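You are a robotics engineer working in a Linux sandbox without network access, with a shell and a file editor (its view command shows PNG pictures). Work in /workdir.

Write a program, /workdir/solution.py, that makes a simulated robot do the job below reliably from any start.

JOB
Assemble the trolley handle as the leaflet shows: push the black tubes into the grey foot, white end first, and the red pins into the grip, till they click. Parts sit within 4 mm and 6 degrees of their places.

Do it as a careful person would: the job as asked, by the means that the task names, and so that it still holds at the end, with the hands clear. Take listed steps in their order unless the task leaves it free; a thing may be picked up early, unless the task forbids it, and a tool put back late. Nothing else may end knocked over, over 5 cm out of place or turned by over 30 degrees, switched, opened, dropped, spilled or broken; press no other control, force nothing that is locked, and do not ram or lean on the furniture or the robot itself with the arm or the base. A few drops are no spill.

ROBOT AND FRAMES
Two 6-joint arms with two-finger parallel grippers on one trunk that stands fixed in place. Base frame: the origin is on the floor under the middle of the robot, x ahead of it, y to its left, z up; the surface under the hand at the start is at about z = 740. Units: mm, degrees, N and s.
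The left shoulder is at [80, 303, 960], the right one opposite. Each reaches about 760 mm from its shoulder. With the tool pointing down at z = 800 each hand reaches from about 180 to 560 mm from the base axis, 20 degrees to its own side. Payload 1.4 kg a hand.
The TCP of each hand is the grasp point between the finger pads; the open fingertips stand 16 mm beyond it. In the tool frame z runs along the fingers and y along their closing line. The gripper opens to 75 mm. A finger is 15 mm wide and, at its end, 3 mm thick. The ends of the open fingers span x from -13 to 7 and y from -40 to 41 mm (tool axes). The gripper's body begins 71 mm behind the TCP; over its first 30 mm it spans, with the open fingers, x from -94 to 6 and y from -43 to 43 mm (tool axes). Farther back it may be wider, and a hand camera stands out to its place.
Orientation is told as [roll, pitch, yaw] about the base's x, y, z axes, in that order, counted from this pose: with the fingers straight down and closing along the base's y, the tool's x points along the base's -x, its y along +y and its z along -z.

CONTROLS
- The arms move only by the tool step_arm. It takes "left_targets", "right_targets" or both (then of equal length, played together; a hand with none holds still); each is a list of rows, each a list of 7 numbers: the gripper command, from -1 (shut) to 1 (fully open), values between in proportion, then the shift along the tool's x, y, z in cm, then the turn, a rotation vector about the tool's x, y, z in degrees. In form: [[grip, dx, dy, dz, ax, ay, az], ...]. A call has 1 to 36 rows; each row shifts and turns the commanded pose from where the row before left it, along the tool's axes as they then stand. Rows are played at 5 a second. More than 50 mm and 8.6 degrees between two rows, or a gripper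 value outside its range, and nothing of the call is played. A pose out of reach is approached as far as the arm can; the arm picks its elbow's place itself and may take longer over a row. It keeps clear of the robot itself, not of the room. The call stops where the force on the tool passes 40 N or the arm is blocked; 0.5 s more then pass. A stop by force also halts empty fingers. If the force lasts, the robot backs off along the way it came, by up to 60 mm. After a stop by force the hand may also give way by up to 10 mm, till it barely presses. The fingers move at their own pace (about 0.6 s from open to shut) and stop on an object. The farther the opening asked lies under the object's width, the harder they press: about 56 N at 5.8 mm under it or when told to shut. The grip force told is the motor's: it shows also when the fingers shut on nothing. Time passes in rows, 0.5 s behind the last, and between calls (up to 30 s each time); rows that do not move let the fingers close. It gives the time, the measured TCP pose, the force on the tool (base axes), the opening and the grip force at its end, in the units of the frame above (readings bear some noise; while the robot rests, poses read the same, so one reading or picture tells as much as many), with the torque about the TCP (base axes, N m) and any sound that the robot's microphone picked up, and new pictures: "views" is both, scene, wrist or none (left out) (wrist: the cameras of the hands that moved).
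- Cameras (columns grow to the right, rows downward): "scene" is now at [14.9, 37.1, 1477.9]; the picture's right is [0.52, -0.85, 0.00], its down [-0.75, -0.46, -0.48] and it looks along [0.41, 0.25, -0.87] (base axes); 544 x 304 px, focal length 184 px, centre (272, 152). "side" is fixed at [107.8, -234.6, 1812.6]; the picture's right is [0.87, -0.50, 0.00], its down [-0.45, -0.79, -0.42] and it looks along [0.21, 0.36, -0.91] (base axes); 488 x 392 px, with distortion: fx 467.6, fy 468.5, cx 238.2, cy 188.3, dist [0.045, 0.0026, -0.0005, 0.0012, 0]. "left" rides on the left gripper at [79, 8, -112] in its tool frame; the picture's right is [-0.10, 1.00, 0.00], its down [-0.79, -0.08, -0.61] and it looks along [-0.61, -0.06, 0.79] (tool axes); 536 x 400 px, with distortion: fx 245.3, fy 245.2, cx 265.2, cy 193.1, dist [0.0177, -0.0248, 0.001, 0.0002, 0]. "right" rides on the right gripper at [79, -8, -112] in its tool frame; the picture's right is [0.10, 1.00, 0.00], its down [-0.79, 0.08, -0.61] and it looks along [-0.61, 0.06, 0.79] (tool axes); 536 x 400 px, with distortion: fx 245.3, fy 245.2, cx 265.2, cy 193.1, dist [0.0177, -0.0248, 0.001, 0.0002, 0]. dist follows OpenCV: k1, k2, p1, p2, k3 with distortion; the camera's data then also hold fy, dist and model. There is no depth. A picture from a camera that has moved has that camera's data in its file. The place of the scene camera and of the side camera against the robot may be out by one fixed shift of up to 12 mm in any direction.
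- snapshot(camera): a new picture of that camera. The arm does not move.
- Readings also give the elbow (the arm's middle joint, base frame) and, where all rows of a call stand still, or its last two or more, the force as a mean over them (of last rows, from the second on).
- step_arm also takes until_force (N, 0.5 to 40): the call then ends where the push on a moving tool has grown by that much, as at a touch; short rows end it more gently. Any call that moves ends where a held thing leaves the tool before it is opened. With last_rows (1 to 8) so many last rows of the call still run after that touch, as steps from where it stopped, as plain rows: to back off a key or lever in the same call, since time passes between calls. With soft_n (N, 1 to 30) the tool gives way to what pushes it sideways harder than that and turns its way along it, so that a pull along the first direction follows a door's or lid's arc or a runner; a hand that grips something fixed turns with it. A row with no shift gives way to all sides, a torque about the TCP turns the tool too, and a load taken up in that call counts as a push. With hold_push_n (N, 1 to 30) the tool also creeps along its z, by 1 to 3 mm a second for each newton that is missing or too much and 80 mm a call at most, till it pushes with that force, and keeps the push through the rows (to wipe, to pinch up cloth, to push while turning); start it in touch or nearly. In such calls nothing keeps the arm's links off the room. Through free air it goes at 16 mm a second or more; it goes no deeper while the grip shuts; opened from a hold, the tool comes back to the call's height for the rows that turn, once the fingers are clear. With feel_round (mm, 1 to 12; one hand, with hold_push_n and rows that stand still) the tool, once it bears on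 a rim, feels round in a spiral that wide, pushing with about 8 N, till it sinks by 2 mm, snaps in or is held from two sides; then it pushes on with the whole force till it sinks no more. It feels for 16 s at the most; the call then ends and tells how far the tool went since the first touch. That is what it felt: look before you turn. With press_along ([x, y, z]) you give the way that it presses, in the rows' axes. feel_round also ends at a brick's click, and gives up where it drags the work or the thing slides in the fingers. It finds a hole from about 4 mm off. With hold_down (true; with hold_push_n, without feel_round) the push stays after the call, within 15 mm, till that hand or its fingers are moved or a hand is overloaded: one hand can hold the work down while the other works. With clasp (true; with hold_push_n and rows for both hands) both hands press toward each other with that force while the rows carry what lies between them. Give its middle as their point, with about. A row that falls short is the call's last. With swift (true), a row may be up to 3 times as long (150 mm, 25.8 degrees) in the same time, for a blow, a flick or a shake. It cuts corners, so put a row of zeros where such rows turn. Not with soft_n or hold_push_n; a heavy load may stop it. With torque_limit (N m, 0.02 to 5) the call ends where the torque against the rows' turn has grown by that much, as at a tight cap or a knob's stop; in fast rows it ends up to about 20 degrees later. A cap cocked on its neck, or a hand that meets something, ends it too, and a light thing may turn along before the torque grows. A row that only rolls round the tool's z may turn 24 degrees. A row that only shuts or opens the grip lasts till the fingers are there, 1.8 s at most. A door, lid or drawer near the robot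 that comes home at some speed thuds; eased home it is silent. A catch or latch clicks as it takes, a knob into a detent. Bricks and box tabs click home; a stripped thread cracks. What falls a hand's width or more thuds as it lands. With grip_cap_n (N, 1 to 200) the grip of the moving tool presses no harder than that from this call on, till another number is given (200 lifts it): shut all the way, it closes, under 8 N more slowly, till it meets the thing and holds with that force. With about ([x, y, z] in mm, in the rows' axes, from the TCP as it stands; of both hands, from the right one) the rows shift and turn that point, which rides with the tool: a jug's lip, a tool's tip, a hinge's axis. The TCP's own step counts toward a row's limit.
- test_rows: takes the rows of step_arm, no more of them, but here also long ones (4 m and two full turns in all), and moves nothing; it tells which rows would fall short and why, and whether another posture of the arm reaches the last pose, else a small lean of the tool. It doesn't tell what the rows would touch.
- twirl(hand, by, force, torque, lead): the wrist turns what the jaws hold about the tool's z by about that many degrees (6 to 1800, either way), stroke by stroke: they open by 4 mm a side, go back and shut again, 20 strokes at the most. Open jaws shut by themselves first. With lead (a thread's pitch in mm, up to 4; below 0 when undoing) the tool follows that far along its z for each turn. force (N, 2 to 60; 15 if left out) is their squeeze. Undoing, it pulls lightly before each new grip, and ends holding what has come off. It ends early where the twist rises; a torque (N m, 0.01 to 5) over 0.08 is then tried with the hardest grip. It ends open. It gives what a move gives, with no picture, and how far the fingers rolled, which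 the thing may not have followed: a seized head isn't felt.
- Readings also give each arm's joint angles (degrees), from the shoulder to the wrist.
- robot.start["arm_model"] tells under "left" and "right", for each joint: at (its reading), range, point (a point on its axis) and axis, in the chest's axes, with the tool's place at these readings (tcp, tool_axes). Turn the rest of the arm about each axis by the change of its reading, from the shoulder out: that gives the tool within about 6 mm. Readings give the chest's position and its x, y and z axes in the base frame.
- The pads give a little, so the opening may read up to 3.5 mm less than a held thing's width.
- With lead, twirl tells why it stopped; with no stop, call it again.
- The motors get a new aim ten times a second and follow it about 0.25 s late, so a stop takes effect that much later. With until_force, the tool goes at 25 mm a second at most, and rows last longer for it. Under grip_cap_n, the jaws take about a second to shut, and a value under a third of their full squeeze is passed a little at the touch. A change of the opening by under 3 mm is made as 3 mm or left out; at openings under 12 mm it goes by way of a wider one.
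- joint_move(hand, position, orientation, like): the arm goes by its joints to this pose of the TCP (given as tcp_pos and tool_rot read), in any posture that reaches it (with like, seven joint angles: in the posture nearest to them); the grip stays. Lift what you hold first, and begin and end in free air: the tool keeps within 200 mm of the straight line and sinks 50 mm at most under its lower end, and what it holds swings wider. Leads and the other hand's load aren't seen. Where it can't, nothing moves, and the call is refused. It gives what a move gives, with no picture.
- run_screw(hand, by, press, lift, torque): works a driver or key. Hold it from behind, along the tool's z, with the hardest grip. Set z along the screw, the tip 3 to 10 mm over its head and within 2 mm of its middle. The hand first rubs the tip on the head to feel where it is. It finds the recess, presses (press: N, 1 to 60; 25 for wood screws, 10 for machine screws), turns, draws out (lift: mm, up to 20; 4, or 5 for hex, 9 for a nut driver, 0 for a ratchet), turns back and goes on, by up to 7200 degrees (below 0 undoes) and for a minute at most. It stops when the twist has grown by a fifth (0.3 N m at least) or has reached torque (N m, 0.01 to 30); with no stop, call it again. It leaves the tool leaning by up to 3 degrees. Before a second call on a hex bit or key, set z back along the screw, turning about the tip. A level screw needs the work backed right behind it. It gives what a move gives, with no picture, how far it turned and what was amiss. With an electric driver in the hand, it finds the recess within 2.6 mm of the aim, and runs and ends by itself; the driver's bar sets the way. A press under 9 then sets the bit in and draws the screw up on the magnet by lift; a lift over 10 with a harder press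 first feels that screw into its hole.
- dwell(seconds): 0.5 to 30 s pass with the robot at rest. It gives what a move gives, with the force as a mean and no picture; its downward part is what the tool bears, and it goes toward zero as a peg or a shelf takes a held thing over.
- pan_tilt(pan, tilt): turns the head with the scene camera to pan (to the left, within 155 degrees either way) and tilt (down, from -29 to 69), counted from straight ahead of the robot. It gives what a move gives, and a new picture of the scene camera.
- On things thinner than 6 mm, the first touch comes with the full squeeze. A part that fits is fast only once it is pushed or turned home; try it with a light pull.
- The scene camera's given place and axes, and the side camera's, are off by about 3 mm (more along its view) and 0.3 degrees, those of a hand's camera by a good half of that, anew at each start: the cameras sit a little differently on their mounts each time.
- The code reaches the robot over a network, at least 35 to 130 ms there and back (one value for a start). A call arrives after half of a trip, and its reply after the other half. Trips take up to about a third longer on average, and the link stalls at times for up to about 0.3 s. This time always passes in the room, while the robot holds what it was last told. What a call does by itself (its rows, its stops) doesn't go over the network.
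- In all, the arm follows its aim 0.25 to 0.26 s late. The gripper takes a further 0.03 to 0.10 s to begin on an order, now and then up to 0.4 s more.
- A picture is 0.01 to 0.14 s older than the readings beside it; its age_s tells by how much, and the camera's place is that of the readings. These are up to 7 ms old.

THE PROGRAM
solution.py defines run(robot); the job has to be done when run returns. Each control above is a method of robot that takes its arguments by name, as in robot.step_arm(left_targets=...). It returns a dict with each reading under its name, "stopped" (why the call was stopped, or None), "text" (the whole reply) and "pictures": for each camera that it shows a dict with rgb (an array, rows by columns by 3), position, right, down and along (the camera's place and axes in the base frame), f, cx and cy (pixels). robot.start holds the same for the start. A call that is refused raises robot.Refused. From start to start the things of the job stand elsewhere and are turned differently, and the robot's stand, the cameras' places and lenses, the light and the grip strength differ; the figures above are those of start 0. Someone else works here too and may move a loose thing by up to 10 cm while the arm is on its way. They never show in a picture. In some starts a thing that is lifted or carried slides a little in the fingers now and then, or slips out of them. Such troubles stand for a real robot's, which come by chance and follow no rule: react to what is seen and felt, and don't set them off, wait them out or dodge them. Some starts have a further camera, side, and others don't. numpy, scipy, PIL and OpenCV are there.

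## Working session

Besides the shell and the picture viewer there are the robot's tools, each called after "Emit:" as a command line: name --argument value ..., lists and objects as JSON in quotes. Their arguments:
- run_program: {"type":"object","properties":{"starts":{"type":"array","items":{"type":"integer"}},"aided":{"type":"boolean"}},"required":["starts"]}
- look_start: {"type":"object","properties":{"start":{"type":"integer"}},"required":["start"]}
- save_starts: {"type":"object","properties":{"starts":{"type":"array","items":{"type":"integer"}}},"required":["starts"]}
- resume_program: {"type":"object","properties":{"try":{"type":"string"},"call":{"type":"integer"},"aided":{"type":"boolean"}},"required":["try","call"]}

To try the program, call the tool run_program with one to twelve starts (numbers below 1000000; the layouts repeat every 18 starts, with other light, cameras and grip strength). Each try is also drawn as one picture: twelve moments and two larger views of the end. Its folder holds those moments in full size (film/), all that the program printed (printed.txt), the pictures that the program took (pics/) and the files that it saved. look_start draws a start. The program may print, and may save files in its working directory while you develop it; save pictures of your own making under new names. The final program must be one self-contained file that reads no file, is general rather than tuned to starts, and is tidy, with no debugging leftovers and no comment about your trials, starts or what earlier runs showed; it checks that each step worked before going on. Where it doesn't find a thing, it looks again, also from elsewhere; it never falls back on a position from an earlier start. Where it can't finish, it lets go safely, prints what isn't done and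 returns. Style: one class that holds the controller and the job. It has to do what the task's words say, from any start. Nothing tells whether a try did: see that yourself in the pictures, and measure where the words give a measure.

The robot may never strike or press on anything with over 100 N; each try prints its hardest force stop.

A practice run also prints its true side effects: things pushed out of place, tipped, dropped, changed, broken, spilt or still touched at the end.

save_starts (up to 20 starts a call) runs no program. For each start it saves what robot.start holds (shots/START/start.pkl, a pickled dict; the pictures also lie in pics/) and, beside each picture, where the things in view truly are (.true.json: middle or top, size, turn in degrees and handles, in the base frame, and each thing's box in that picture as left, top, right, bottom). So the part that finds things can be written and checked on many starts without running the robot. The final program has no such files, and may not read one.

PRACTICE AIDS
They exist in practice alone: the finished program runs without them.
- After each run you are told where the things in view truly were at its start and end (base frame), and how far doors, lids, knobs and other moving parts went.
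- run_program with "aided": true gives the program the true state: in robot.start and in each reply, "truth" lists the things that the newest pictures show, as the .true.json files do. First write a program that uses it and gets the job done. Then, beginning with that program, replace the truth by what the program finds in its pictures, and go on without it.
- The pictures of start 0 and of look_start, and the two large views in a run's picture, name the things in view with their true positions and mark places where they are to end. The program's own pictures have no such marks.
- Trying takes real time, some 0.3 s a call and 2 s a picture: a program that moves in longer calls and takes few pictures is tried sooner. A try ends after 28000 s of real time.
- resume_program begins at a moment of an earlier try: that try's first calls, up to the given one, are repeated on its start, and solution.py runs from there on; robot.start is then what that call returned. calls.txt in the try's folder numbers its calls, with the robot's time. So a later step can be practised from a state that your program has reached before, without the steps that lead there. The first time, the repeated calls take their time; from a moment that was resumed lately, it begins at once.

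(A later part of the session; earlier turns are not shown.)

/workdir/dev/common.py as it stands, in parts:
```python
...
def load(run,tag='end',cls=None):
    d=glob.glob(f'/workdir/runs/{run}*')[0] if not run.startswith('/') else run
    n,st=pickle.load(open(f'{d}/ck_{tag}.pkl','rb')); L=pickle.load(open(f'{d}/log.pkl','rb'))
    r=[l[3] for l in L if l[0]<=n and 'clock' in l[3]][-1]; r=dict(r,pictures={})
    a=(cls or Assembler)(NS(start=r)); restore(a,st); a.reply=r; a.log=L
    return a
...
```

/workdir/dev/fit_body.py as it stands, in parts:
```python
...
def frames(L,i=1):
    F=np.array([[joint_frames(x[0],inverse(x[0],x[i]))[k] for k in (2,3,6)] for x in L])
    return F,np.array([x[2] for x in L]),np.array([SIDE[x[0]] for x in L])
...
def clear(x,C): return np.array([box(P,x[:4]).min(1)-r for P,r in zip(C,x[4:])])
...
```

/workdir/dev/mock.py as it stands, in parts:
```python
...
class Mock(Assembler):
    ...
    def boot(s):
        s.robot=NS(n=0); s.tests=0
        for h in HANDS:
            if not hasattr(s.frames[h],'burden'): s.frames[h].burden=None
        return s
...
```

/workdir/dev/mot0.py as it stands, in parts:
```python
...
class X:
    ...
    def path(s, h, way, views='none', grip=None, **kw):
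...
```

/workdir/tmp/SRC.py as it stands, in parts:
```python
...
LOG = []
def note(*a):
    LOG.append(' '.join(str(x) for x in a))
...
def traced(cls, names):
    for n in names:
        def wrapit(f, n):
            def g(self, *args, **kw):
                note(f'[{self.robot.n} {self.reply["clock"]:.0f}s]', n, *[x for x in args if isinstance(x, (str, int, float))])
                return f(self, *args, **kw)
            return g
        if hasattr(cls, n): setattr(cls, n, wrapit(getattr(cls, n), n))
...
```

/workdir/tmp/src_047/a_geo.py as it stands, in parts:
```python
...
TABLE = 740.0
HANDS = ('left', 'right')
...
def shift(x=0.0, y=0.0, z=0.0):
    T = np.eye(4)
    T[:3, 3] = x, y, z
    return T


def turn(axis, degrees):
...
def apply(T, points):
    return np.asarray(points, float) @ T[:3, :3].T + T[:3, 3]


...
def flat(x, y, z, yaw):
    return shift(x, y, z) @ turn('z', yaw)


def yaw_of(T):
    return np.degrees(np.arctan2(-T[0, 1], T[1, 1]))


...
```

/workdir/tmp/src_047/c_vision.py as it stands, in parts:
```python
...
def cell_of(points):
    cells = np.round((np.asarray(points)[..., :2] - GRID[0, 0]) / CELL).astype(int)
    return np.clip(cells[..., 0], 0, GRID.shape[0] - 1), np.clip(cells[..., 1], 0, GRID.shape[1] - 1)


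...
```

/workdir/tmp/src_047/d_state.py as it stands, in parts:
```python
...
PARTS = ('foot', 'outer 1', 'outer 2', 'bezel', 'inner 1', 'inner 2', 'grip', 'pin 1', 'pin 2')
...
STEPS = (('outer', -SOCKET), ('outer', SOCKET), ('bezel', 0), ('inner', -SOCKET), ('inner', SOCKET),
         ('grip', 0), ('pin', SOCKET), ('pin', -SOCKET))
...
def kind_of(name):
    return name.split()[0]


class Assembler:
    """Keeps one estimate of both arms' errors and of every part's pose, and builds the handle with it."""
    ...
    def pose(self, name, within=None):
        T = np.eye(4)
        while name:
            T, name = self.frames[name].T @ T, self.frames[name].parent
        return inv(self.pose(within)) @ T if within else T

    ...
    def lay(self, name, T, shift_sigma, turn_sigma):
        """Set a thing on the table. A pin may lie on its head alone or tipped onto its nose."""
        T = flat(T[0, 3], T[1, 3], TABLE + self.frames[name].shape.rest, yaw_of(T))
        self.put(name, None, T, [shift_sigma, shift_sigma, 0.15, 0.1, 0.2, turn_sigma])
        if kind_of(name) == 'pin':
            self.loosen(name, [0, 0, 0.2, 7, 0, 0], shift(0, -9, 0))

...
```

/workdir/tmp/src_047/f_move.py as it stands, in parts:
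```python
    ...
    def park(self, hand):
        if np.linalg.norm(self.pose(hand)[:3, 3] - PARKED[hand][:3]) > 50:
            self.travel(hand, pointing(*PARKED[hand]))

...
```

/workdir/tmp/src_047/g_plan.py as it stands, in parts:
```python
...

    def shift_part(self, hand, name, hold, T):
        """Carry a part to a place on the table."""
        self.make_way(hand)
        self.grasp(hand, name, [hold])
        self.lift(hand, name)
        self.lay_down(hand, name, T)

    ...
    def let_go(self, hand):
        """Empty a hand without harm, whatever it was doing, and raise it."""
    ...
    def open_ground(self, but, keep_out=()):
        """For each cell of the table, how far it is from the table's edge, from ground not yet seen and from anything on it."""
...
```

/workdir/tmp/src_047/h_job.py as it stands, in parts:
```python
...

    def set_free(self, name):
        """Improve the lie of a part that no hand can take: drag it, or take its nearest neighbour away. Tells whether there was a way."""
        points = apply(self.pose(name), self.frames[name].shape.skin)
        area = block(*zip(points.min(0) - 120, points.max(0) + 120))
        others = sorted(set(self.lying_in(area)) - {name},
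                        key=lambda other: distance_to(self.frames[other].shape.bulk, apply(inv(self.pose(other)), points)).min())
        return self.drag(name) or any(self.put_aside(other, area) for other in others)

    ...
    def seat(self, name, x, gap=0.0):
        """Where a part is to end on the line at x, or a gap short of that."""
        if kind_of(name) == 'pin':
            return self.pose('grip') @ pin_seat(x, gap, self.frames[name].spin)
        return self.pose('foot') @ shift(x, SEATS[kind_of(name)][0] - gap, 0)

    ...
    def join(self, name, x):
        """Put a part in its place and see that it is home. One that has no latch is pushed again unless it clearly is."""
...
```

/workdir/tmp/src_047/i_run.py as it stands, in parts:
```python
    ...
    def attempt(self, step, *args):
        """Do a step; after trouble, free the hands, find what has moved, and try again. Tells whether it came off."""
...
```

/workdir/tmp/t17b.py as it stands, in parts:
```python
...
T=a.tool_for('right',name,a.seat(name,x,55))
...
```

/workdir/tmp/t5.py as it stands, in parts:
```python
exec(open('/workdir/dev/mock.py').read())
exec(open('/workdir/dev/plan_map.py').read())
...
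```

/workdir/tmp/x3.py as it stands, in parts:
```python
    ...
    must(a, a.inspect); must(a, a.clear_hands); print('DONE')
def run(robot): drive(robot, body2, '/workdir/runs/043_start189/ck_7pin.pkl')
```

```bash
cd /workdir && cat > dev/stress.py <<'E'
exec(open('/workdir/dev/mock.py').read())
traced(Assembler,['shift_part','set_free','join','recover'])
_print=lambda *a:None
TRIES=3
mode,seed,count=sys.argv[1],int(sys.argv[2]),int(sys.argv[3])
runs=[d for d in sorted(glob.glob('/workdir/runs/04[23]_*')) if os.path.exists(d+'/ck_7pin.pkl')]
tags=['foot','0outer','1outer','2bezel','3inner','4inner','5grip','6pin']
for i in range(seed,seed+count):
    rng=np.random.default_rng(i); d=runs[rng.integers(len(runs))]; k=7 if mode=='pin' else int(rng.integers(6))
    a=load(d,tags[k],Mock).boot(); kind,x=STEPS[k]
    for h in HANDS: a.let_go(h); a.park(h)
    name=min([n for n in PARTS if kind_of(n)==kind and a.frames[n].line is None],key=lambda n:np.linalg.norm((a.pose(n)-a.seat(n,x))[:2,3]))
    ground=a.open_ground([name]); T0=a.pose(name)
    for _ in range(500):
        if mode=='pin': T=flat(rng.uniform(190,620),rng.uniform(-450,420),TABLE,rng.uniform(-180,180))
        else: T=shift(*apply(turn('z',rng.uniform(0,360)),(rng.uniform(60,100),0,0)))@T0@turn('z',rng.uniform(-25,25))
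        if ground[cell_of(apply(T,a.frames[name].shape.skin))].min()>15: break
    a.lay(name,T,0.5,0.5); LOG.clear(); t=time.time(); a.tests=0
    ok=a.attempt(a.fit_next,kind,x)
    sys.stdout.write(f"{i} {d[18:]} {name} at {T[:2,3].round()} {yaw_of(T):.0f} {'ok' if ok else 'FAIL'} moves {sum('shift_part' in l for l in LOG)} tests {a.tests} {time.time()-t:.0f}s "+' | '.join(l.replace('PRINT ','') for l in LOG if l.startswith(('PRINT','!!','dragged')))[:200]+'\n'); sys.stdout.flush()
E
timeout 560 python3 dev/stress.py pin 0 40 > tmp/s1.txt 2>&1 &
timeout 560 python3 dev/stress.py pin 40 40 > tmp/s2.txt 2>&1; wait; cat tmp/s1.txt tmp/s2.txt | awk '{n++} !/moves [01] tests [0-9][0-9]? /{print} END{print n" cases"}' | cut -c1-200
```

```text
13 start191 pin 2 at [558. 256.] -86 ok moves 1 tests 177 8s 
33 start191 pin 2 at [434. 340.] -88 ok moves 1 tests 253 9s 
60 start154 pin 2 at [ 202. -402.] 177 ok moves 2 tests 27 2s 
80 cases
```

```bash
cd /workdir && cat > tmp/t14.py <<'E'
exec(open('/workdir/dev/mock.py').read())
traced(Assembler,['shift_part','set_free','join','recover'])
_print=lambda *a:None
TRIES=2
ld=Assembler.lay_down
def lay_down(a,h,n,T): note('PRINT',h,T[:2,3].round(),round(yaw_of(T))); ld(a,h,n,T)
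Assembler.lay_down=lay_down
for p in ((265,230,60),(265,230,-70),(250,300,0),(300,260,120),(230,180,60),(230,380,200)):
    a=load('042_start23','6pin',Mock).boot()
    for h in HANDS: a.let_go(h); a.park(h)
    a.site=flat(462,222,753,1); a.frames['foot'].T=a.site.copy()
    name=[n for n in PARTS if a.frames[n].line is None and 'pin' in n][0]
    a.lay(name,flat(p[0],p[1],TABLE,p[2]),0.5,0.5); LOG.clear(); t=time.time(); a.tests=0
    ok=a.attempt(a.fit_next,*STEPS[7])
    sys.stdout.write(f"{p} {'ok' if ok else 'FAIL'} tests {a.tests} {time.time()-t:.0f}s "+' | '.join(l.replace('PRINT ','') for l in LOG if l.startswith(('PRINT','!!','dragged')))[:300]+'\n'); sys.stdout.flush()
E
timeout 550 python3 tmp/t14.py
```

```text
(265, 230, 60) ok tests 40 3s left [321. 224.] -40
(265, 230, -70) ok tests 1233 41s left [265. 230.] -70 | left [265. 230.] -70 | left [239. 300.] -70 | left [329. 200.] -40
(250, 300, 0) ok tests 7 1s 
(300, 260, 120) ok tests 28 2s left [309. 237.] -40
(230, 180, 60) ok tests 1039 36s left [239. 157.] -70 | left [253. 189.] -70 | left [256. 110.] -70 | left [318. 159.] -40
(230, 380, 200) ok tests 2453 76s left [239. 357.] -70 | left [239. 357.] -70 | left [236. 436.] -70 | left [309. 382.] -70 | left [288. 295.] -70 | Trouble: cannot get the pin 2 into the right hand | left [287. 295.] -70 | left [287. 295.] -70 | left [313. 224.] -40
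```

```bash
cd /workdir && md5sum solution.py && wc -l solution.py && ls && diff -r src tmp/src_047 && echo same
```

```text
cf5118f6b2b1eee747d84d69750becc5  solution.py
2081 solution.py
dev
final.sh
mk.sh
nt.sh
pics
runs
shots
sm.sh
solution.py
src
start0
tmp
same
```

```bash
cd /workdir && grep -n "def enter_pin" -A 70 src/h_job.py; cat tmp/t14.py; cat dev/stress.py
```

```text
344:    def enter_pin(self, name, x):
345-        """Stand a pin in its hole in the grip, deep enough to pass the silver tube's wall. The left camera watches its tip."""
346-        thing, T, holds = self.frames[name], self.pose(name), self.joining_holds(name)
347-        for hold in holds:
348-            hold.cost = 14 - self.best_spin(name, x, hold.G)[0]
349-        self.fetch(name, [hold for hold in holds if hold.cost < 14], flat(T[0, 3], T[1, 3], 0, -70))
350-        rating, thing.spin = self.best_spin(name, x, self.pose('right', name))
351-        if rating < 0:
352-            raise Trouble('no way to stand the %s in its hole' % name)
353-        self.travel('right', self.tool_for('right', name, self.seat(name, x, 55)))
354-        self.check_hold('right', name)
355-        self.move('right', self.tool_for('right', name, self.seat(name, x, 32)), 6)
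356-        self.set_jaws('left', 0)
357-        self.loosen(name, [0.3, 0.3, 0.3, 2, 0, 2], shift(0, -10, 0))
358-        for distance in (190, 230, 280):
359-            if self.peek('left', self.seat(name, x, 5)[:3, 3], -40, distance, self.members('foot') + [name], 40, 35):
360-                break
361-        self.engage(name, x)
362-        self.slide(name, x, 6)
363-
364-    def join(self, name, x):
365-        """Put a part in its place and see that it is home. One that has no latch is pushed again unless it clearly is."""
366-        thing, kind = self.frames[name], kind_of(name)
367-        latches = kind in ('outer', 'pin')
368-        if thing.line is None:
369-            (self.enter_pin if kind == 'pin' else self.enter)(name, x)
370-            if x != 0:
371-                self.release('right')
372-        else:
373-            gap = self.review(name)
374-            if (thing.home and gap < 2.5) if latches else -3 < gap < 1:
375-                return
376-        if kind == 'pin':
377-            self.park('left')
378-            return self.snap_home(name, x)
379-        self.steady(x)
380-        if latches:
381-            self.snap_home(name, x)
382-        else:
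383-            if self.holder(name) != 'right':
384-                self.grasp('right', name, self.reaching(name, x, 0, 0, True))
385-                self.slide(name, x, 8)
386-            self.push_home(name, x)
387-            self.release('right')
388-        self.release('left')
389-        if not latches and self.review(name) > (3 if kind == 'grip' else 4):
390-            raise Trouble('the %s is not home' % name)
exec(open('/workdir/dev/mock.py').read())
traced(Assembler,['shift_part','set_free','join','recover'])
_print=lambda *a:None
TRIES=2
ld=Assembler.lay_down
def lay_down(a,h,n,T): note('PRINT',h,T[:2,3].round(),round(yaw_of(T))); ld(a,h,n,T)
Assembler.lay_down=lay_down
for p in ((265,230,60),(265,230,-70),(250,300,0),(300,260,120),(230,180,60),(230,380,200)):
    a=load('042_start23','6pin',Mock).boot()
    for h in HANDS: a.let_go(h); a.park(h)
    a.site=flat(462,222,753,1); a.frames['foot'].T=a.site.copy()
    name=[n for n in PARTS if a.frames[n].line is None and 'pin' in n][0]
    a.lay(name,flat(p[0],p[1],TABLE,p[2]),0.5,0.5); LOG.clear(); t=time.time(); a.tests=0
    ok=a.attempt(a.fit_next,*STEPS[7])
    sys.stdout.write(f"{p} {'ok' if ok else 'FAIL'} tests {a.tests} {time.time()-t:.0f}s "+' | '.join(l.replace('PRINT ','') for l in LOG if l.startswith(('PRINT','!!','dragged')))[:300]+'\n'); sys.stdout.flush()
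exec(open('/workdir/dev/mock.py').read())
traced(Assembler,['shift_part','set_free','join','recover'])
_print=lambda *a:None
TRIES=3
mode,seed,count=sys.argv[1],int(sys.argv[2]),int(sys.argv[3])
runs=[d for d in sorted(glob.glob('/workdir/runs/04[23]_*')) if os.path.exists(d+'/ck_7pin.pkl')]
tags=['foot','0outer','1outer','2bezel','3inner','4inner','5grip','6pin']
for i in range(seed,seed+count):
    rng=np.random.default_rng(i); d=runs[rng.integers(len(runs))]; k=7 if mode=='pin' else int(rng.integers(6))
    a=load(d,tags[k],Mock).boot(); kind,x=STEPS[k]
    for h in HANDS: a.let_go(h); a.park(h)
    name=min([n for n in PARTS if kind_of(n)==kind and a.frames[n].line is None],key=lambda n:np.linalg.norm((a.pose(n)-a.seat(n,x))[:2,3]))
    ground=a.open_ground([name]); T0=a.pose(name)
    for _ in range(500):
        if mode=='pin': T=flat(rng.uniform(190,620),rng.uniform(-450,420),TABLE,rng.uniform(-180,180))
        else: T=shift(*apply(turn('z',rng.uniform(0,360)),(rng.uniform(60,100),0,0)))@T0@turn('z',rng.uniform(-25,25))
        if ground[cell_of(apply(T,a.frames[name].shape.skin))].min()>15: break
    a.lay(name,T,0.5,0.5); LOG.clear(); t=time.time(); a.tests=0
    ok=a.attempt(a.fit_next,kind,x)
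    sys.stdout.write(f"{i} {d[18:]} {name} at {T[:2,3].round()} {yaw_of(T):.0f} {'ok' if ok else 'FAIL'} moves {sum('shift_part' in l for l in LOG)} tests {a.tests} {time.time()-t:.0f}s "+' | '.join(l.replace('PRINT ','') for l in LOG if l.startswith(('PRINT','!!','dragged')))[:200]+'\n'); sys.stdout.flush()
```

```bash
cd /workdir && cat src/g_plan.py
```

```text
    # ---- finding things

    def overview(self, names):
        """Look over the whole table with the head, the free hands out of the way."""
        for hand in HANDS:
            if not self.load_of(hand):
                self.park(hand)
        self.take(self.call('pan_tilt', pan=0, tilt=58))
        self.read_scene(names)

    def peek(self, hand, point, yaw=0.0, distance=230.0, first=(), lean=0.0, margin=20.0):
        """Bring a hand's camera over a point and study the picture."""
        world, plate, eye = self.surroundings(hand), faces_of([BASE_PLATE]), self.pose(hand + ' eye', hand)[:3, 3]
        angles = sorted(product(range(-135, 136, 15), (0, -20, 20, 40, 55)), key=lambda v: abs(v[0] - yaw) + 2 * abs(v[1] - lean))
        poses = (pointing(*point, swing, tilt) @ shift(*-eye - distance * np.array([-0.36, 0, 0.93])) for swing, tilt in angles)
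        poses = (T for T in poses if T[2, 3] > TABLE + 60 and not ray_hits(plate, apply(T, eye), point[None], 1, 20)[0])
        free = (T for T in poses if self.spare(hand, T) > 8 and self.room(hand, T, self.frames[hand].width, world) > margin)
        for T in islice(free, 5):
            way = self.way_to(hand, T)
            if way:
                self.travel(hand, T, way)
                view = self.look(hand, first)
                if any(self.frames[name].seen == view.clock for name in self.known()):
                    self.note_mat(view)
                return view
        return None

    def nearer_hand(self, point):
        free = [hand for hand in HANDS if not self.load_of(hand)]
        hand = max(free, key=lambda hand: SIDE[hand] * (point[1] - 100))
        self.make_way(hand)
        if self.frames[hand].width > 5:
            self.set_jaws(hand, 0)
        return hand

    def doubtful(self, names=THINGS):
        return [name for name in names if self.frames[name].seen <= self.frames[name].missed and self.frames[name].parent is None]

    def survey(self):
        """Find all things, and learn both arms' errors from several views of them."""
        self.overview(THINGS)
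        for number, name in enumerate(sorted(self.known(), key=lambda name: (self.pose(name)[1, 3] < 100, THINGS.index(name)))):
            point = self.pose(name)[:3, 3]
            hand = self.nearer_hand(point)
            self.peek(hand, point, (0, 50, -50, -85)[number % 4] * SIDE[hand], 300 if kind_of(name) != 'pin' and number % 4 == 0 else 230)
        self.search(self.doubtful())

    def search(self, names):
        """Seek lost things: where they were, from the head, and then all over the table. What shows up aside gets a closer look."""
        spots = [self.pose(name)[:3, 3] for name in names if self.frames[name].T is not None]
        spots += [None] + [np.array([x, y, TABLE]) for x in (195, 385, 575) for y in (450, 270, 90, -90, -270, -450)]
        while spots and self.doubtful(names):
            spot, lost = spots.pop(0), self.doubtful(names)
            if spot is None:
                for name in lost:
                    self.put(name, None, None, np.zeros(6))
                self.overview(lost)
                spots = [self.pose(name)[:3, 3] for name in lost if self.frames[name].T is not None] + spots
                continue
            view = self.peek(self.nearer_hand(spot), spot, distance=280)
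            for name in self.doubtful(names) if view else []:
                if self.refind(view, name):
                    body, back = self.frames[name].shape.bulk, inv(self.pose(name))
                    self.fixtures = [solid for solid in self.fixtures if distance_to(body, apply(back, [solid.mean(0)]))[0] > 35]
            for point in [self.pose(name)[:3, 3] for name in lost if name not in self.doubtful(names)]:
                if np.linalg.norm(point - spot) > 60:
                    self.peek(self.nearer_hand(point), point, distance=280)
        lost = [name for name in self.doubtful(names) if name in PARTS]
        if lost:
            raise Trouble('cannot find ' + ', '.join(lost))

    # ---- taking and laying down

    def holds(self, name, places=None, tilts=(0, 15, -15, 30, -30, 40), sides=(0, 180), leans=(0,)):
        """Ways to hold a part. G is the TCP in its frame once gripped; the hand, which may lean, comes by `over` and `near` to `at`."""
        shape, found = self.frames[name].shape, []
        for (x, y, yaw, width), tilt, side in product(places or PLACES[kind_of(name)], tilts, sides):
            reach = shape.rest * (0.93 if shape.colour == 'red' else 2 / 3) - 5.5 * abs(np.sin(np.radians(tilt)))
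            G = pointing(x, y, 0, yaw + side, tilt) @ shift(0, 0, reach / np.cos(np.radians(tilt)) - 15.5)
            if min(distance_to(shape.bulk, self.fingers(G @ shift(error), width + 2)).min() for error in (-4, 4)) > 0:
                for lean in leans:
                    askew = shift(0, 0, abs(lean) / 6) @ turn('y', lean)
                    near, over = shift(0, 0, 2 * shape.rest + 4), shift(2 * lean, 0, HOVER - 1.2 * abs(lean))
                    cost = (np.hypot(x, y) / 25 + 4 * (abs(x) == SOCKET and yaw == 0) + abs(tilt) / 10 + (tilt < 0) + abs(lean)
                            + 6 * (shape.colour == 'red' and yaw == 0))
                    found.append(NS(G=G, at=askew @ G, near=askew @ near @ G, over=askew @ over @ G,
                                    width=width, across=int(yaw == 0), cost=cost))
        return found

    def mishaps(self, T):
        """How often the present step has failed with the tool about here."""
        return sum(np.abs(to_twist(inv(P) @ T)).max() < 12 for P in self.failed_grasps)

    def rate(self, hand, hold, T, world):
        """What speaks against holding a part that lies at T in this way, and how far the jaws may open there."""
        poses = T @ np.array([hold.at, hold.near, hold.over])
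        spare = self.spare(hand, poses).min()
        mishaps = self.mishaps(poses[0])
        for gap in (11, 7, 4) if spare > 2 and mishaps < 2 else ():
            room = min(self.room(hand, P, hold.width + 2 * gap, world) for P in poses)
            if room > (6 if gap > 4 else 1.5):
                return (11 - gap) + max(8 - room, 0) + max(15 - spare, 0) / 2 + 7 * mishaps, hold.width + 2 * gap
        return np.inf, 0

    def clear_of_body(self, hand, hold, T):
        """Whether the robot lets a hand come down to a hold near its own trunk, with something to spare."""
        over, ready = T @ hold.over, ready_pose(hand, TABLE + 120)
        if over[0, 3] > NEAR_BODY:
            return True
        self.make_way(hand)
        if abs(self.frames[hand].width - NARROW) > 4:
            self.set_jaws(hand, NARROW)
        down = [shift(-5) @ T @ (A + share * (B - A)) for A, B in ((hold.over, hold.near), (hold.near, hold.at))
                for share in (0, 0.33, 0.67, 1)]
        there = glide(hand, self.pose(hand), ready, 90) + glide(hand, ready, shift(NEAR_BODY - over[0, 3]) @ over, 90)
        return self.allowed(hand, there + down)

    def ranked(self, hand, holds, T, world):
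        """The holds that will do for a part at T, the best first."""
        queue, holds = [], sorted(holds, key=lambda hold: -hold.cost)
        while queue or holds:
            if holds and (not queue or holds[-1].cost < queue[0].total):
                hold = holds.pop()
                cost, opening = self.rate(hand, hold, T, world)
                if opening:
                    insort(queue, NS(**{**vars(hold), 'total': hold.cost + cost, 'opening': opening}), key=lambda hold: hold.total)
            else:
                yield queue.pop(0)

    def best_hold(self, hand, holds, T, world):
        return next((hold for hold in islice(self.ranked(hand, holds, T, world), 12) if self.clear_of_body(hand, hold, T)), None)

    def change(self, name, before):
        """The farthest that any point of a thing has gone since it was thought to be at a pose."""
        points = self.frames[name].shape.skin
        return np.linalg.norm(apply(self.pose(name), points) - apply(before, points), axis=1).max()

    def grasp(self, hand, name, holds):
        """Close a hand on a part in the best of some ways, looking before each step. A way that fails is shunned."""
        for _ in range(4):
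            before = self.pose(name)
            hold = self.best_hold(hand, holds, before, self.surroundings(hand, [name]))
            if hold is None:
                break
            try:
                if self.come_over(hand, name, hold):
                    return self.close_on(hand, name, hold)
            except Trouble:
                self.failed_grasps.append(before @ hold.at)
                raise
        raise Trouble('no way to take the %s' % name)

    def come_over(self, hand, name, hold):
        """Open a hand over a part, and tell whether the hold still suits it as it is seen from there."""
        before = self.pose(name)
        if (before @ hold.over)[0, 3] > NEAR_BODY:
            self.grip[hand] = 1.0
        self.travel(hand, before @ hold.over)
        if self.look(hand, self.members(name)).clock > self.frames[name].seen:
            raise Trouble('the %s is not where it was' % name)
        return self.change(name, before) < 10 and self.rate(hand, hold, self.pose(name), self.surroundings(hand, [name]))[1] > 0

    def close_on(self, hand, name, hold):
        thing = self.frames[name]
        self.grip[hand] = hold.opening / 37.5 - 1
        T = self.pose(name) @ hold.near
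        self.move(hand, T)
        self.settle(hand, T, tolerance=2)
        before = self.pose(name)
        if self.look(hand, self.members(name)).clock > thing.seen or self.change(name, before) > 8:
            raise Trouble('the %s has moved' % name)
        T = self.pose(name) @ hold.at
        self.move(hand, T, 6)
        self.settle(hand, T, tolerance=1.6)
        if self.reply[hand + '_ft_force'][2] > 7:
            self.move(hand, shift(0, 0, 1) @ self.pose(hand))
        self.frames[hand].hold = hold
        self.set_jaws(hand, 0)
        if not -4.5 < self.frames[hand].width - hold.width < 4:
            thing.missed = self.reply['clock']
            raise Trouble('the jaws did not close on the %s' % name)
        thing.T, thing.dropped = thing.T @ hold.at @ inv(hold.G), False
        self.attach(name, hand)
        sigma = np.full(6, FREE)
        sigma[[hold.across, 4 - hold.across, 5]] = 0.3, 0.5, 0.3
        self.loosen(name, np.where(sigma < FREE, [2, 2, 0, 1, 1, 1.5], [0.5, 0.5, 0.5, 0.3, 0.3, 0.3]))
        self.constrain(name, hand, inv(hold.G), sigma)

    def lift(self, hand, name):
        arm = self.frames[hand]
        arm.burden = self.pose(name, hand)[:3, 3]
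        self.move(hand, self.pose(hand) @ inv(arm.hold.at) @ (0.15 * arm.hold.at + 0.85 * arm.hold.over), 12)
        self.check_hold(hand, name)

    def check_hold(self, hand, name, insist=True):
        """See that a carried part is still between the fingers, and where."""
        for slack in (2.5, 7):
            if not self.gripped(hand):
                raise Trouble('the %s slipped out' % name)
            self.slacken(name, slack, slack)
            if self.look(hand, [name]).clock == self.frames[name].seen:
                return
        if insist:
            raise Trouble('the %s has shifted in the fingers' % name)

    def gripped(self, hand):
        return self.frames[hand].width > self.frames[hand].hold.width - 4.5

    def tool_for(self, hand, name, T):
        """Where the tool has to be for the part that it holds to be at T."""
        return T @ inv(self.pose(name, hand))

    def release(self, hand):
        """Open a hand a little, leave what it held to the table, and go up."""
        arm = self.frames[hand]
        arm.burden = None
        self.follow({hand: [self.pose(hand)] * 3})
        if self.grip[hand] == -1 and arm.width > 3:
            self.set_jaws(hand, max(arm.width + 8, min(arm.hold.opening, arm.hold.width + 14)))
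        for name in self.load_of(hand):
            if self.root(name) == name and self.frames[name].line is not None:
                self.leave_in_line(name)
            elif self.root(name) == name:
                self.attach(name, None)
                self.loosen(name, [1, 1, 3, 1.5, 1.5, 0.6])
                self.rest_on_table(name)
                if kind_of(name) == 'pin':
                    self.lay(name, self.pose(name), 4, 20)
        self.move(hand, shift(0, 0, HOVER) @ self.pose(hand))

    def leave_in_line(self, name):
        """Of an entered part only the depth is open; a tube droops by its play."""
        x = self.frames[name].line
        gap = max(self.offset(name, x)[1], 0)
        play = dict(outer=0.8, inner=gap / 300).get(kind_of(name), 0)
        sigma = [0.3 + play, 4 if kind_of(name) in ('inner', 'pin') else 1.5, 0.3 + play, 0.15 + play / 2, 0.3, 0.15 + play / 2]
        self.mount(name, self.seat(name, x, gap) @ shift(0, 0, -2 * play) @ turn('x', play), sigma)

    def rest_on_table(self, name):
        """A thing lies flat; the foot tips forward onto its tubes' ends while neither a hand nor the bezel holds them up."""
        T, kinds = self.pose(name), [kind_of(member) for member in self.members(name)]
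        sag = 1.15 * (kinds[-1] == 'outer' and name == 'foot' and not self.holder(name))
        T = flat(T[0, 3], T[1, 3], TABLE + self.frames[name].shape.rest + sag / 3, yaw_of(T)) @ turn('x', sag)
        self.constrain(name, None, T, [FREE, FREE, 0.15, 0.15, 0.2, FREE])

    def shift_part(self, hand, name, hold, T):
        """Carry a part to a place on the table."""
        self.make_way(hand)
        self.grasp(hand, name, [hold])
        self.lift(hand, name)
        self.lay_down(hand, name, T)

    def lay_down(self, hand, name, T):
        self.travel(hand, self.tool_for(hand, name, shift(0, 0, HOVER - 10) @ T))
        self.check_hold(hand, name, insist=False)
        self.move(hand, self.tool_for(hand, name, shift(0, 0, 6) @ T))
        self.settle(hand, self.tool_for(hand, name, shift(0, 0, 6) @ T), tolerance=2)
        self.move(hand, self.tool_for(hand, name, shift(0, 0, -2) @ T), 3)
        self.release(hand)
        self.look(hand, [name])

    def let_go(self, hand):
        """Empty a hand without harm, whatever it was doing, and raise it."""
        arm = self.frames[hand]
        name = next((self.root(name) for name in self.load_of(hand)), None)
        if name and not self.gripped(hand) and self.frames[name].line is None:
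            T = self.pose(name)
            self.attach(name, None)
            self.lay(name, T, 8, 6)
            self.frames[name].missed, self.frames[name].dropped, arm.burden = self.reply['clock'], True, None
        elif name and arm.burden is not None:
            self.make_way(hand)
            T, world = self.pose(name), self.surroundings(hand, [name])
            spots = self.spots(name, flat(T[0, 3], T[1, 3], 0, yaw_of(T)), ())
            for spot in spots[self.spare(hand, spots @ arm.hold.G) > 5][:200]:
                if self.room(hand, spot @ arm.hold.G, arm.width + 14, world) > 4:
                    return self.lay_down(hand, name, spot)
        if self.pose(hand)[2, 3] < TABLE + 70:
            self.release(hand)

    # ---- making room

    def open_ground(self, but, keep_out=()):
        """For each cell of the table, how far it is from the table's edge, from ground not yet seen and from anything on it."""
        free = self.table & (self.mat | self.surveyed)
        for solid in [*self.fixtures, *keep_out]:
            cv2.fillConvexPoly(free, cv2.convexHull(np.stack(cell_of(solid)[::-1], -1).astype(np.int32)), 0)
        for name in self.known():
            if name not in but:
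                footprint(self.frames[name].shape, self.pose(name), free, value=0)
        return cv2.distanceTransform(free, cv2.DIST_L2, 5) * CELL

    def spots(self, name, near, keep_out):
        """Free places for a part on the table, by how little they differ from a wanted pose."""
        shape, ground = self.frames[name].shape, self.open_ground([name], keep_out)
        steps = np.array([(x, y) for x in range(-450, 451, 25) for y in range(-750, 751, 25)])
        middles, poses, costs = apply(near, np.c_[steps, np.zeros(len(steps))])[:, :2], [], []
        far = np.min([np.linalg.norm(middles - arm_base(hand)[:2, 3], axis=1) for hand in HANDS], 0)
        for swing in (0, 15, -15, 30, -30, 50, -50, 70, -70, 90, -90, 120, -120, 150, -150, 180):
            T = flat(0, 0, TABLE + shape.rest, yaw_of(near) + swing)
            room = ground[cell_of(middles[:, None] + apply(T, shape.skin[shape.skin[:, 2] > 0])[:, :2])].min(1)
            for k in np.flatnonzero((room > 16) & (middles[:, 0] > 235)):
                poses.append(shift(*middles[k]) @ T)
                costs.append(np.hypot(*steps[k]) / 50 + abs(swing) / 12 + max(36 - room[k], 0) / 4 + max(far[k] - 470, 0) / 10)
        return np.array(poses).reshape(-1, 4, 4)[np.argsort(costs)]

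    def relocate(self, name, spots, next_holds=()):
        """Move a part to the first of some spots that a free hand can serve and, if asked, the right hand can take it from."""
        world, now = self.surroundings(None, [name]), self.pose(name)
        holds = self.holds(name, leans=LEANS.get(kind_of(name), (0,)) if now[0, 3] < 270 else (0,))
        lies = [np.eye(4)] + [TIPPED] * (kind_of(name) == 'pin')
        if next_holds and len(spots):
            spots = spots[self.spare('right', spots[:, None] @ np.array([hold.over for hold in next_holds])).max(1) > 8]
        picks, sample = [], spots[::len(spots) // 1500 + 1]
        for hand in HANDS if len(spots) else ():
            within = [hold for hold in holds if not self.load_of(hand) and self.spare(hand, sample @ hold.G).max() > 5]
            clear = (hold for hold in islice(self.ranked(hand, within, now, world), 150) if self.clear_of_body(hand, hold, now))
            picks += [(hold.total, hand, hold, self.spare(hand, spots @ hold.G) > 5) for hold in islice(clear, 24)]
        picks.sort(key=lambda pick: pick[0])
        options = sorted((total + 2 * np.log(1 + k), k, i) for i, (total, _, _, reached) in enumerate(picks)
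                         for k in np.flatnonzero(reached)[:60])
        for _, k, i in options[:400]:
            hand, hold = picks[i][1:3]
            upright = NS(at=hold.G, near=shift(0, 0, HOVER / 2) @ hold.G, over=shift(0, 0, HOVER) @ hold.G, width=hold.width)
            if self.rate(hand, upright, spots[k], world)[0] < 8 and self.clear_of_body(hand, upright, spots[k]):
                if not next_holds or all(self.best_hold('right', next_holds, spots[k] @ lie, world) for lie in lies):
                    self.shift_part(hand, name, hold, spots[k])
                    return True
        return False

    def drag(self, name):
        """Draw a part that no hand can take toward one of them, with the shut fingertips on its top. Tells whether there was a way."""
        thing, T, world, ground = self.frames[name], self.pose(name), self.surroundings(None, [name]), self.open_ground([name])
        body, options = apply(T, thing.shape.skin), []
        tops = np.reshape([(x, y, thing.shape.rest) for x, y in TOPS[kind_of(name)]], (-1, 3))
        for hand, point, swing in product([hand for hand in HANDS if not self.load_of(hand)], apply(T, tops), (0, 25, -25, 50, -50)):
            toward = turn('z', swing)[:3, :2] @ (ready_pose(hand, 0)[:2, 3] - point[:2])
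            toward /= np.linalg.norm(toward)
            lengths = takewhile(lambda length: distance_to(world, body + length * toward).min() > 4, range(20, 121, 20))
            length = max((length for length in lengths if ground[cell_of(body + length * toward)].min() > 6), default=0)
            if length > 20 and toward @ (point - T[:3, 3]) > -15:
                for yaw, tilt, roll in product(range(-180, 180, 30), (15, 25, 35, 45, 55), (0, 90, -90, 180)):
                    start = pointing(*point, yaw, tilt) @ turn('z', roll) @ shift(0, 0, -16)
                    poses = np.array([shift(0, 0, 25) @ start, start, shift(*length * toward) @ start])
                    spare, cramped = self.spare(hand, poses).min(), max(290 - apply(start, (-44, 0, -100))[0], 0)
                    if spare > 8:
                        options.append(((abs(swing) + tilt - length) / 5 + cramped / 2 + max(25 - spare, 0), hand, poses, length * toward))
        options.sort(key=lambda option: option[0])
        free = (option for option in options
                if not self.mishaps(option[2][1]) and all(self.room(option[1], P, 0, world) > 8 for P in option[2]))
        for _, hand, (over, start, end), way in islice(free, 30):
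            self.make_way(hand)
            self.set_jaws(hand, 0)
            route = self.way_to(hand, over)
            if route and self.allowed(hand, sum(route, []) + [shift(-4) @ start, end]):
                self.failed_grasps.append(start)
                self.travel(hand, over, route)
                self.look(hand, [name])
                error = min(apply(self.pose(name), tops) - apply(start, (0, 0, 16)), key=np.linalg.norm)
                if np.linalg.norm(error) > 20:
                    raise Trouble('the %s has moved' % name)
                start = shift(*error) @ start
                self.move(hand, shift(0, 0, 4) @ start, 5)
                self.settle(hand, shift(0, 0, 4) @ start, (0, 0, 16), 2)
                thing.missed = self.reply['clock']
                poses = [shift(*way * share) @ start for share in np.r_[0, 0, 0, np.linspace(0, 1, 16), 1, 1]]
                forces = np.r_[2, 4, np.full(17, 5), 2, 0]
                self.follow({hand: poses}, {hand: [wrench(P, apply(P, (0, 0, 16)), (0, 0, -force)) for P, force in zip(poses, forces)]})
                self.move(hand, shift(0, 0, 30) @ self.pose(hand))
                thing.T, thing.missed = shift(*way / 2) @ thing.T, self.reply['clock']
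                self.search([name])
                return True
        return False
```

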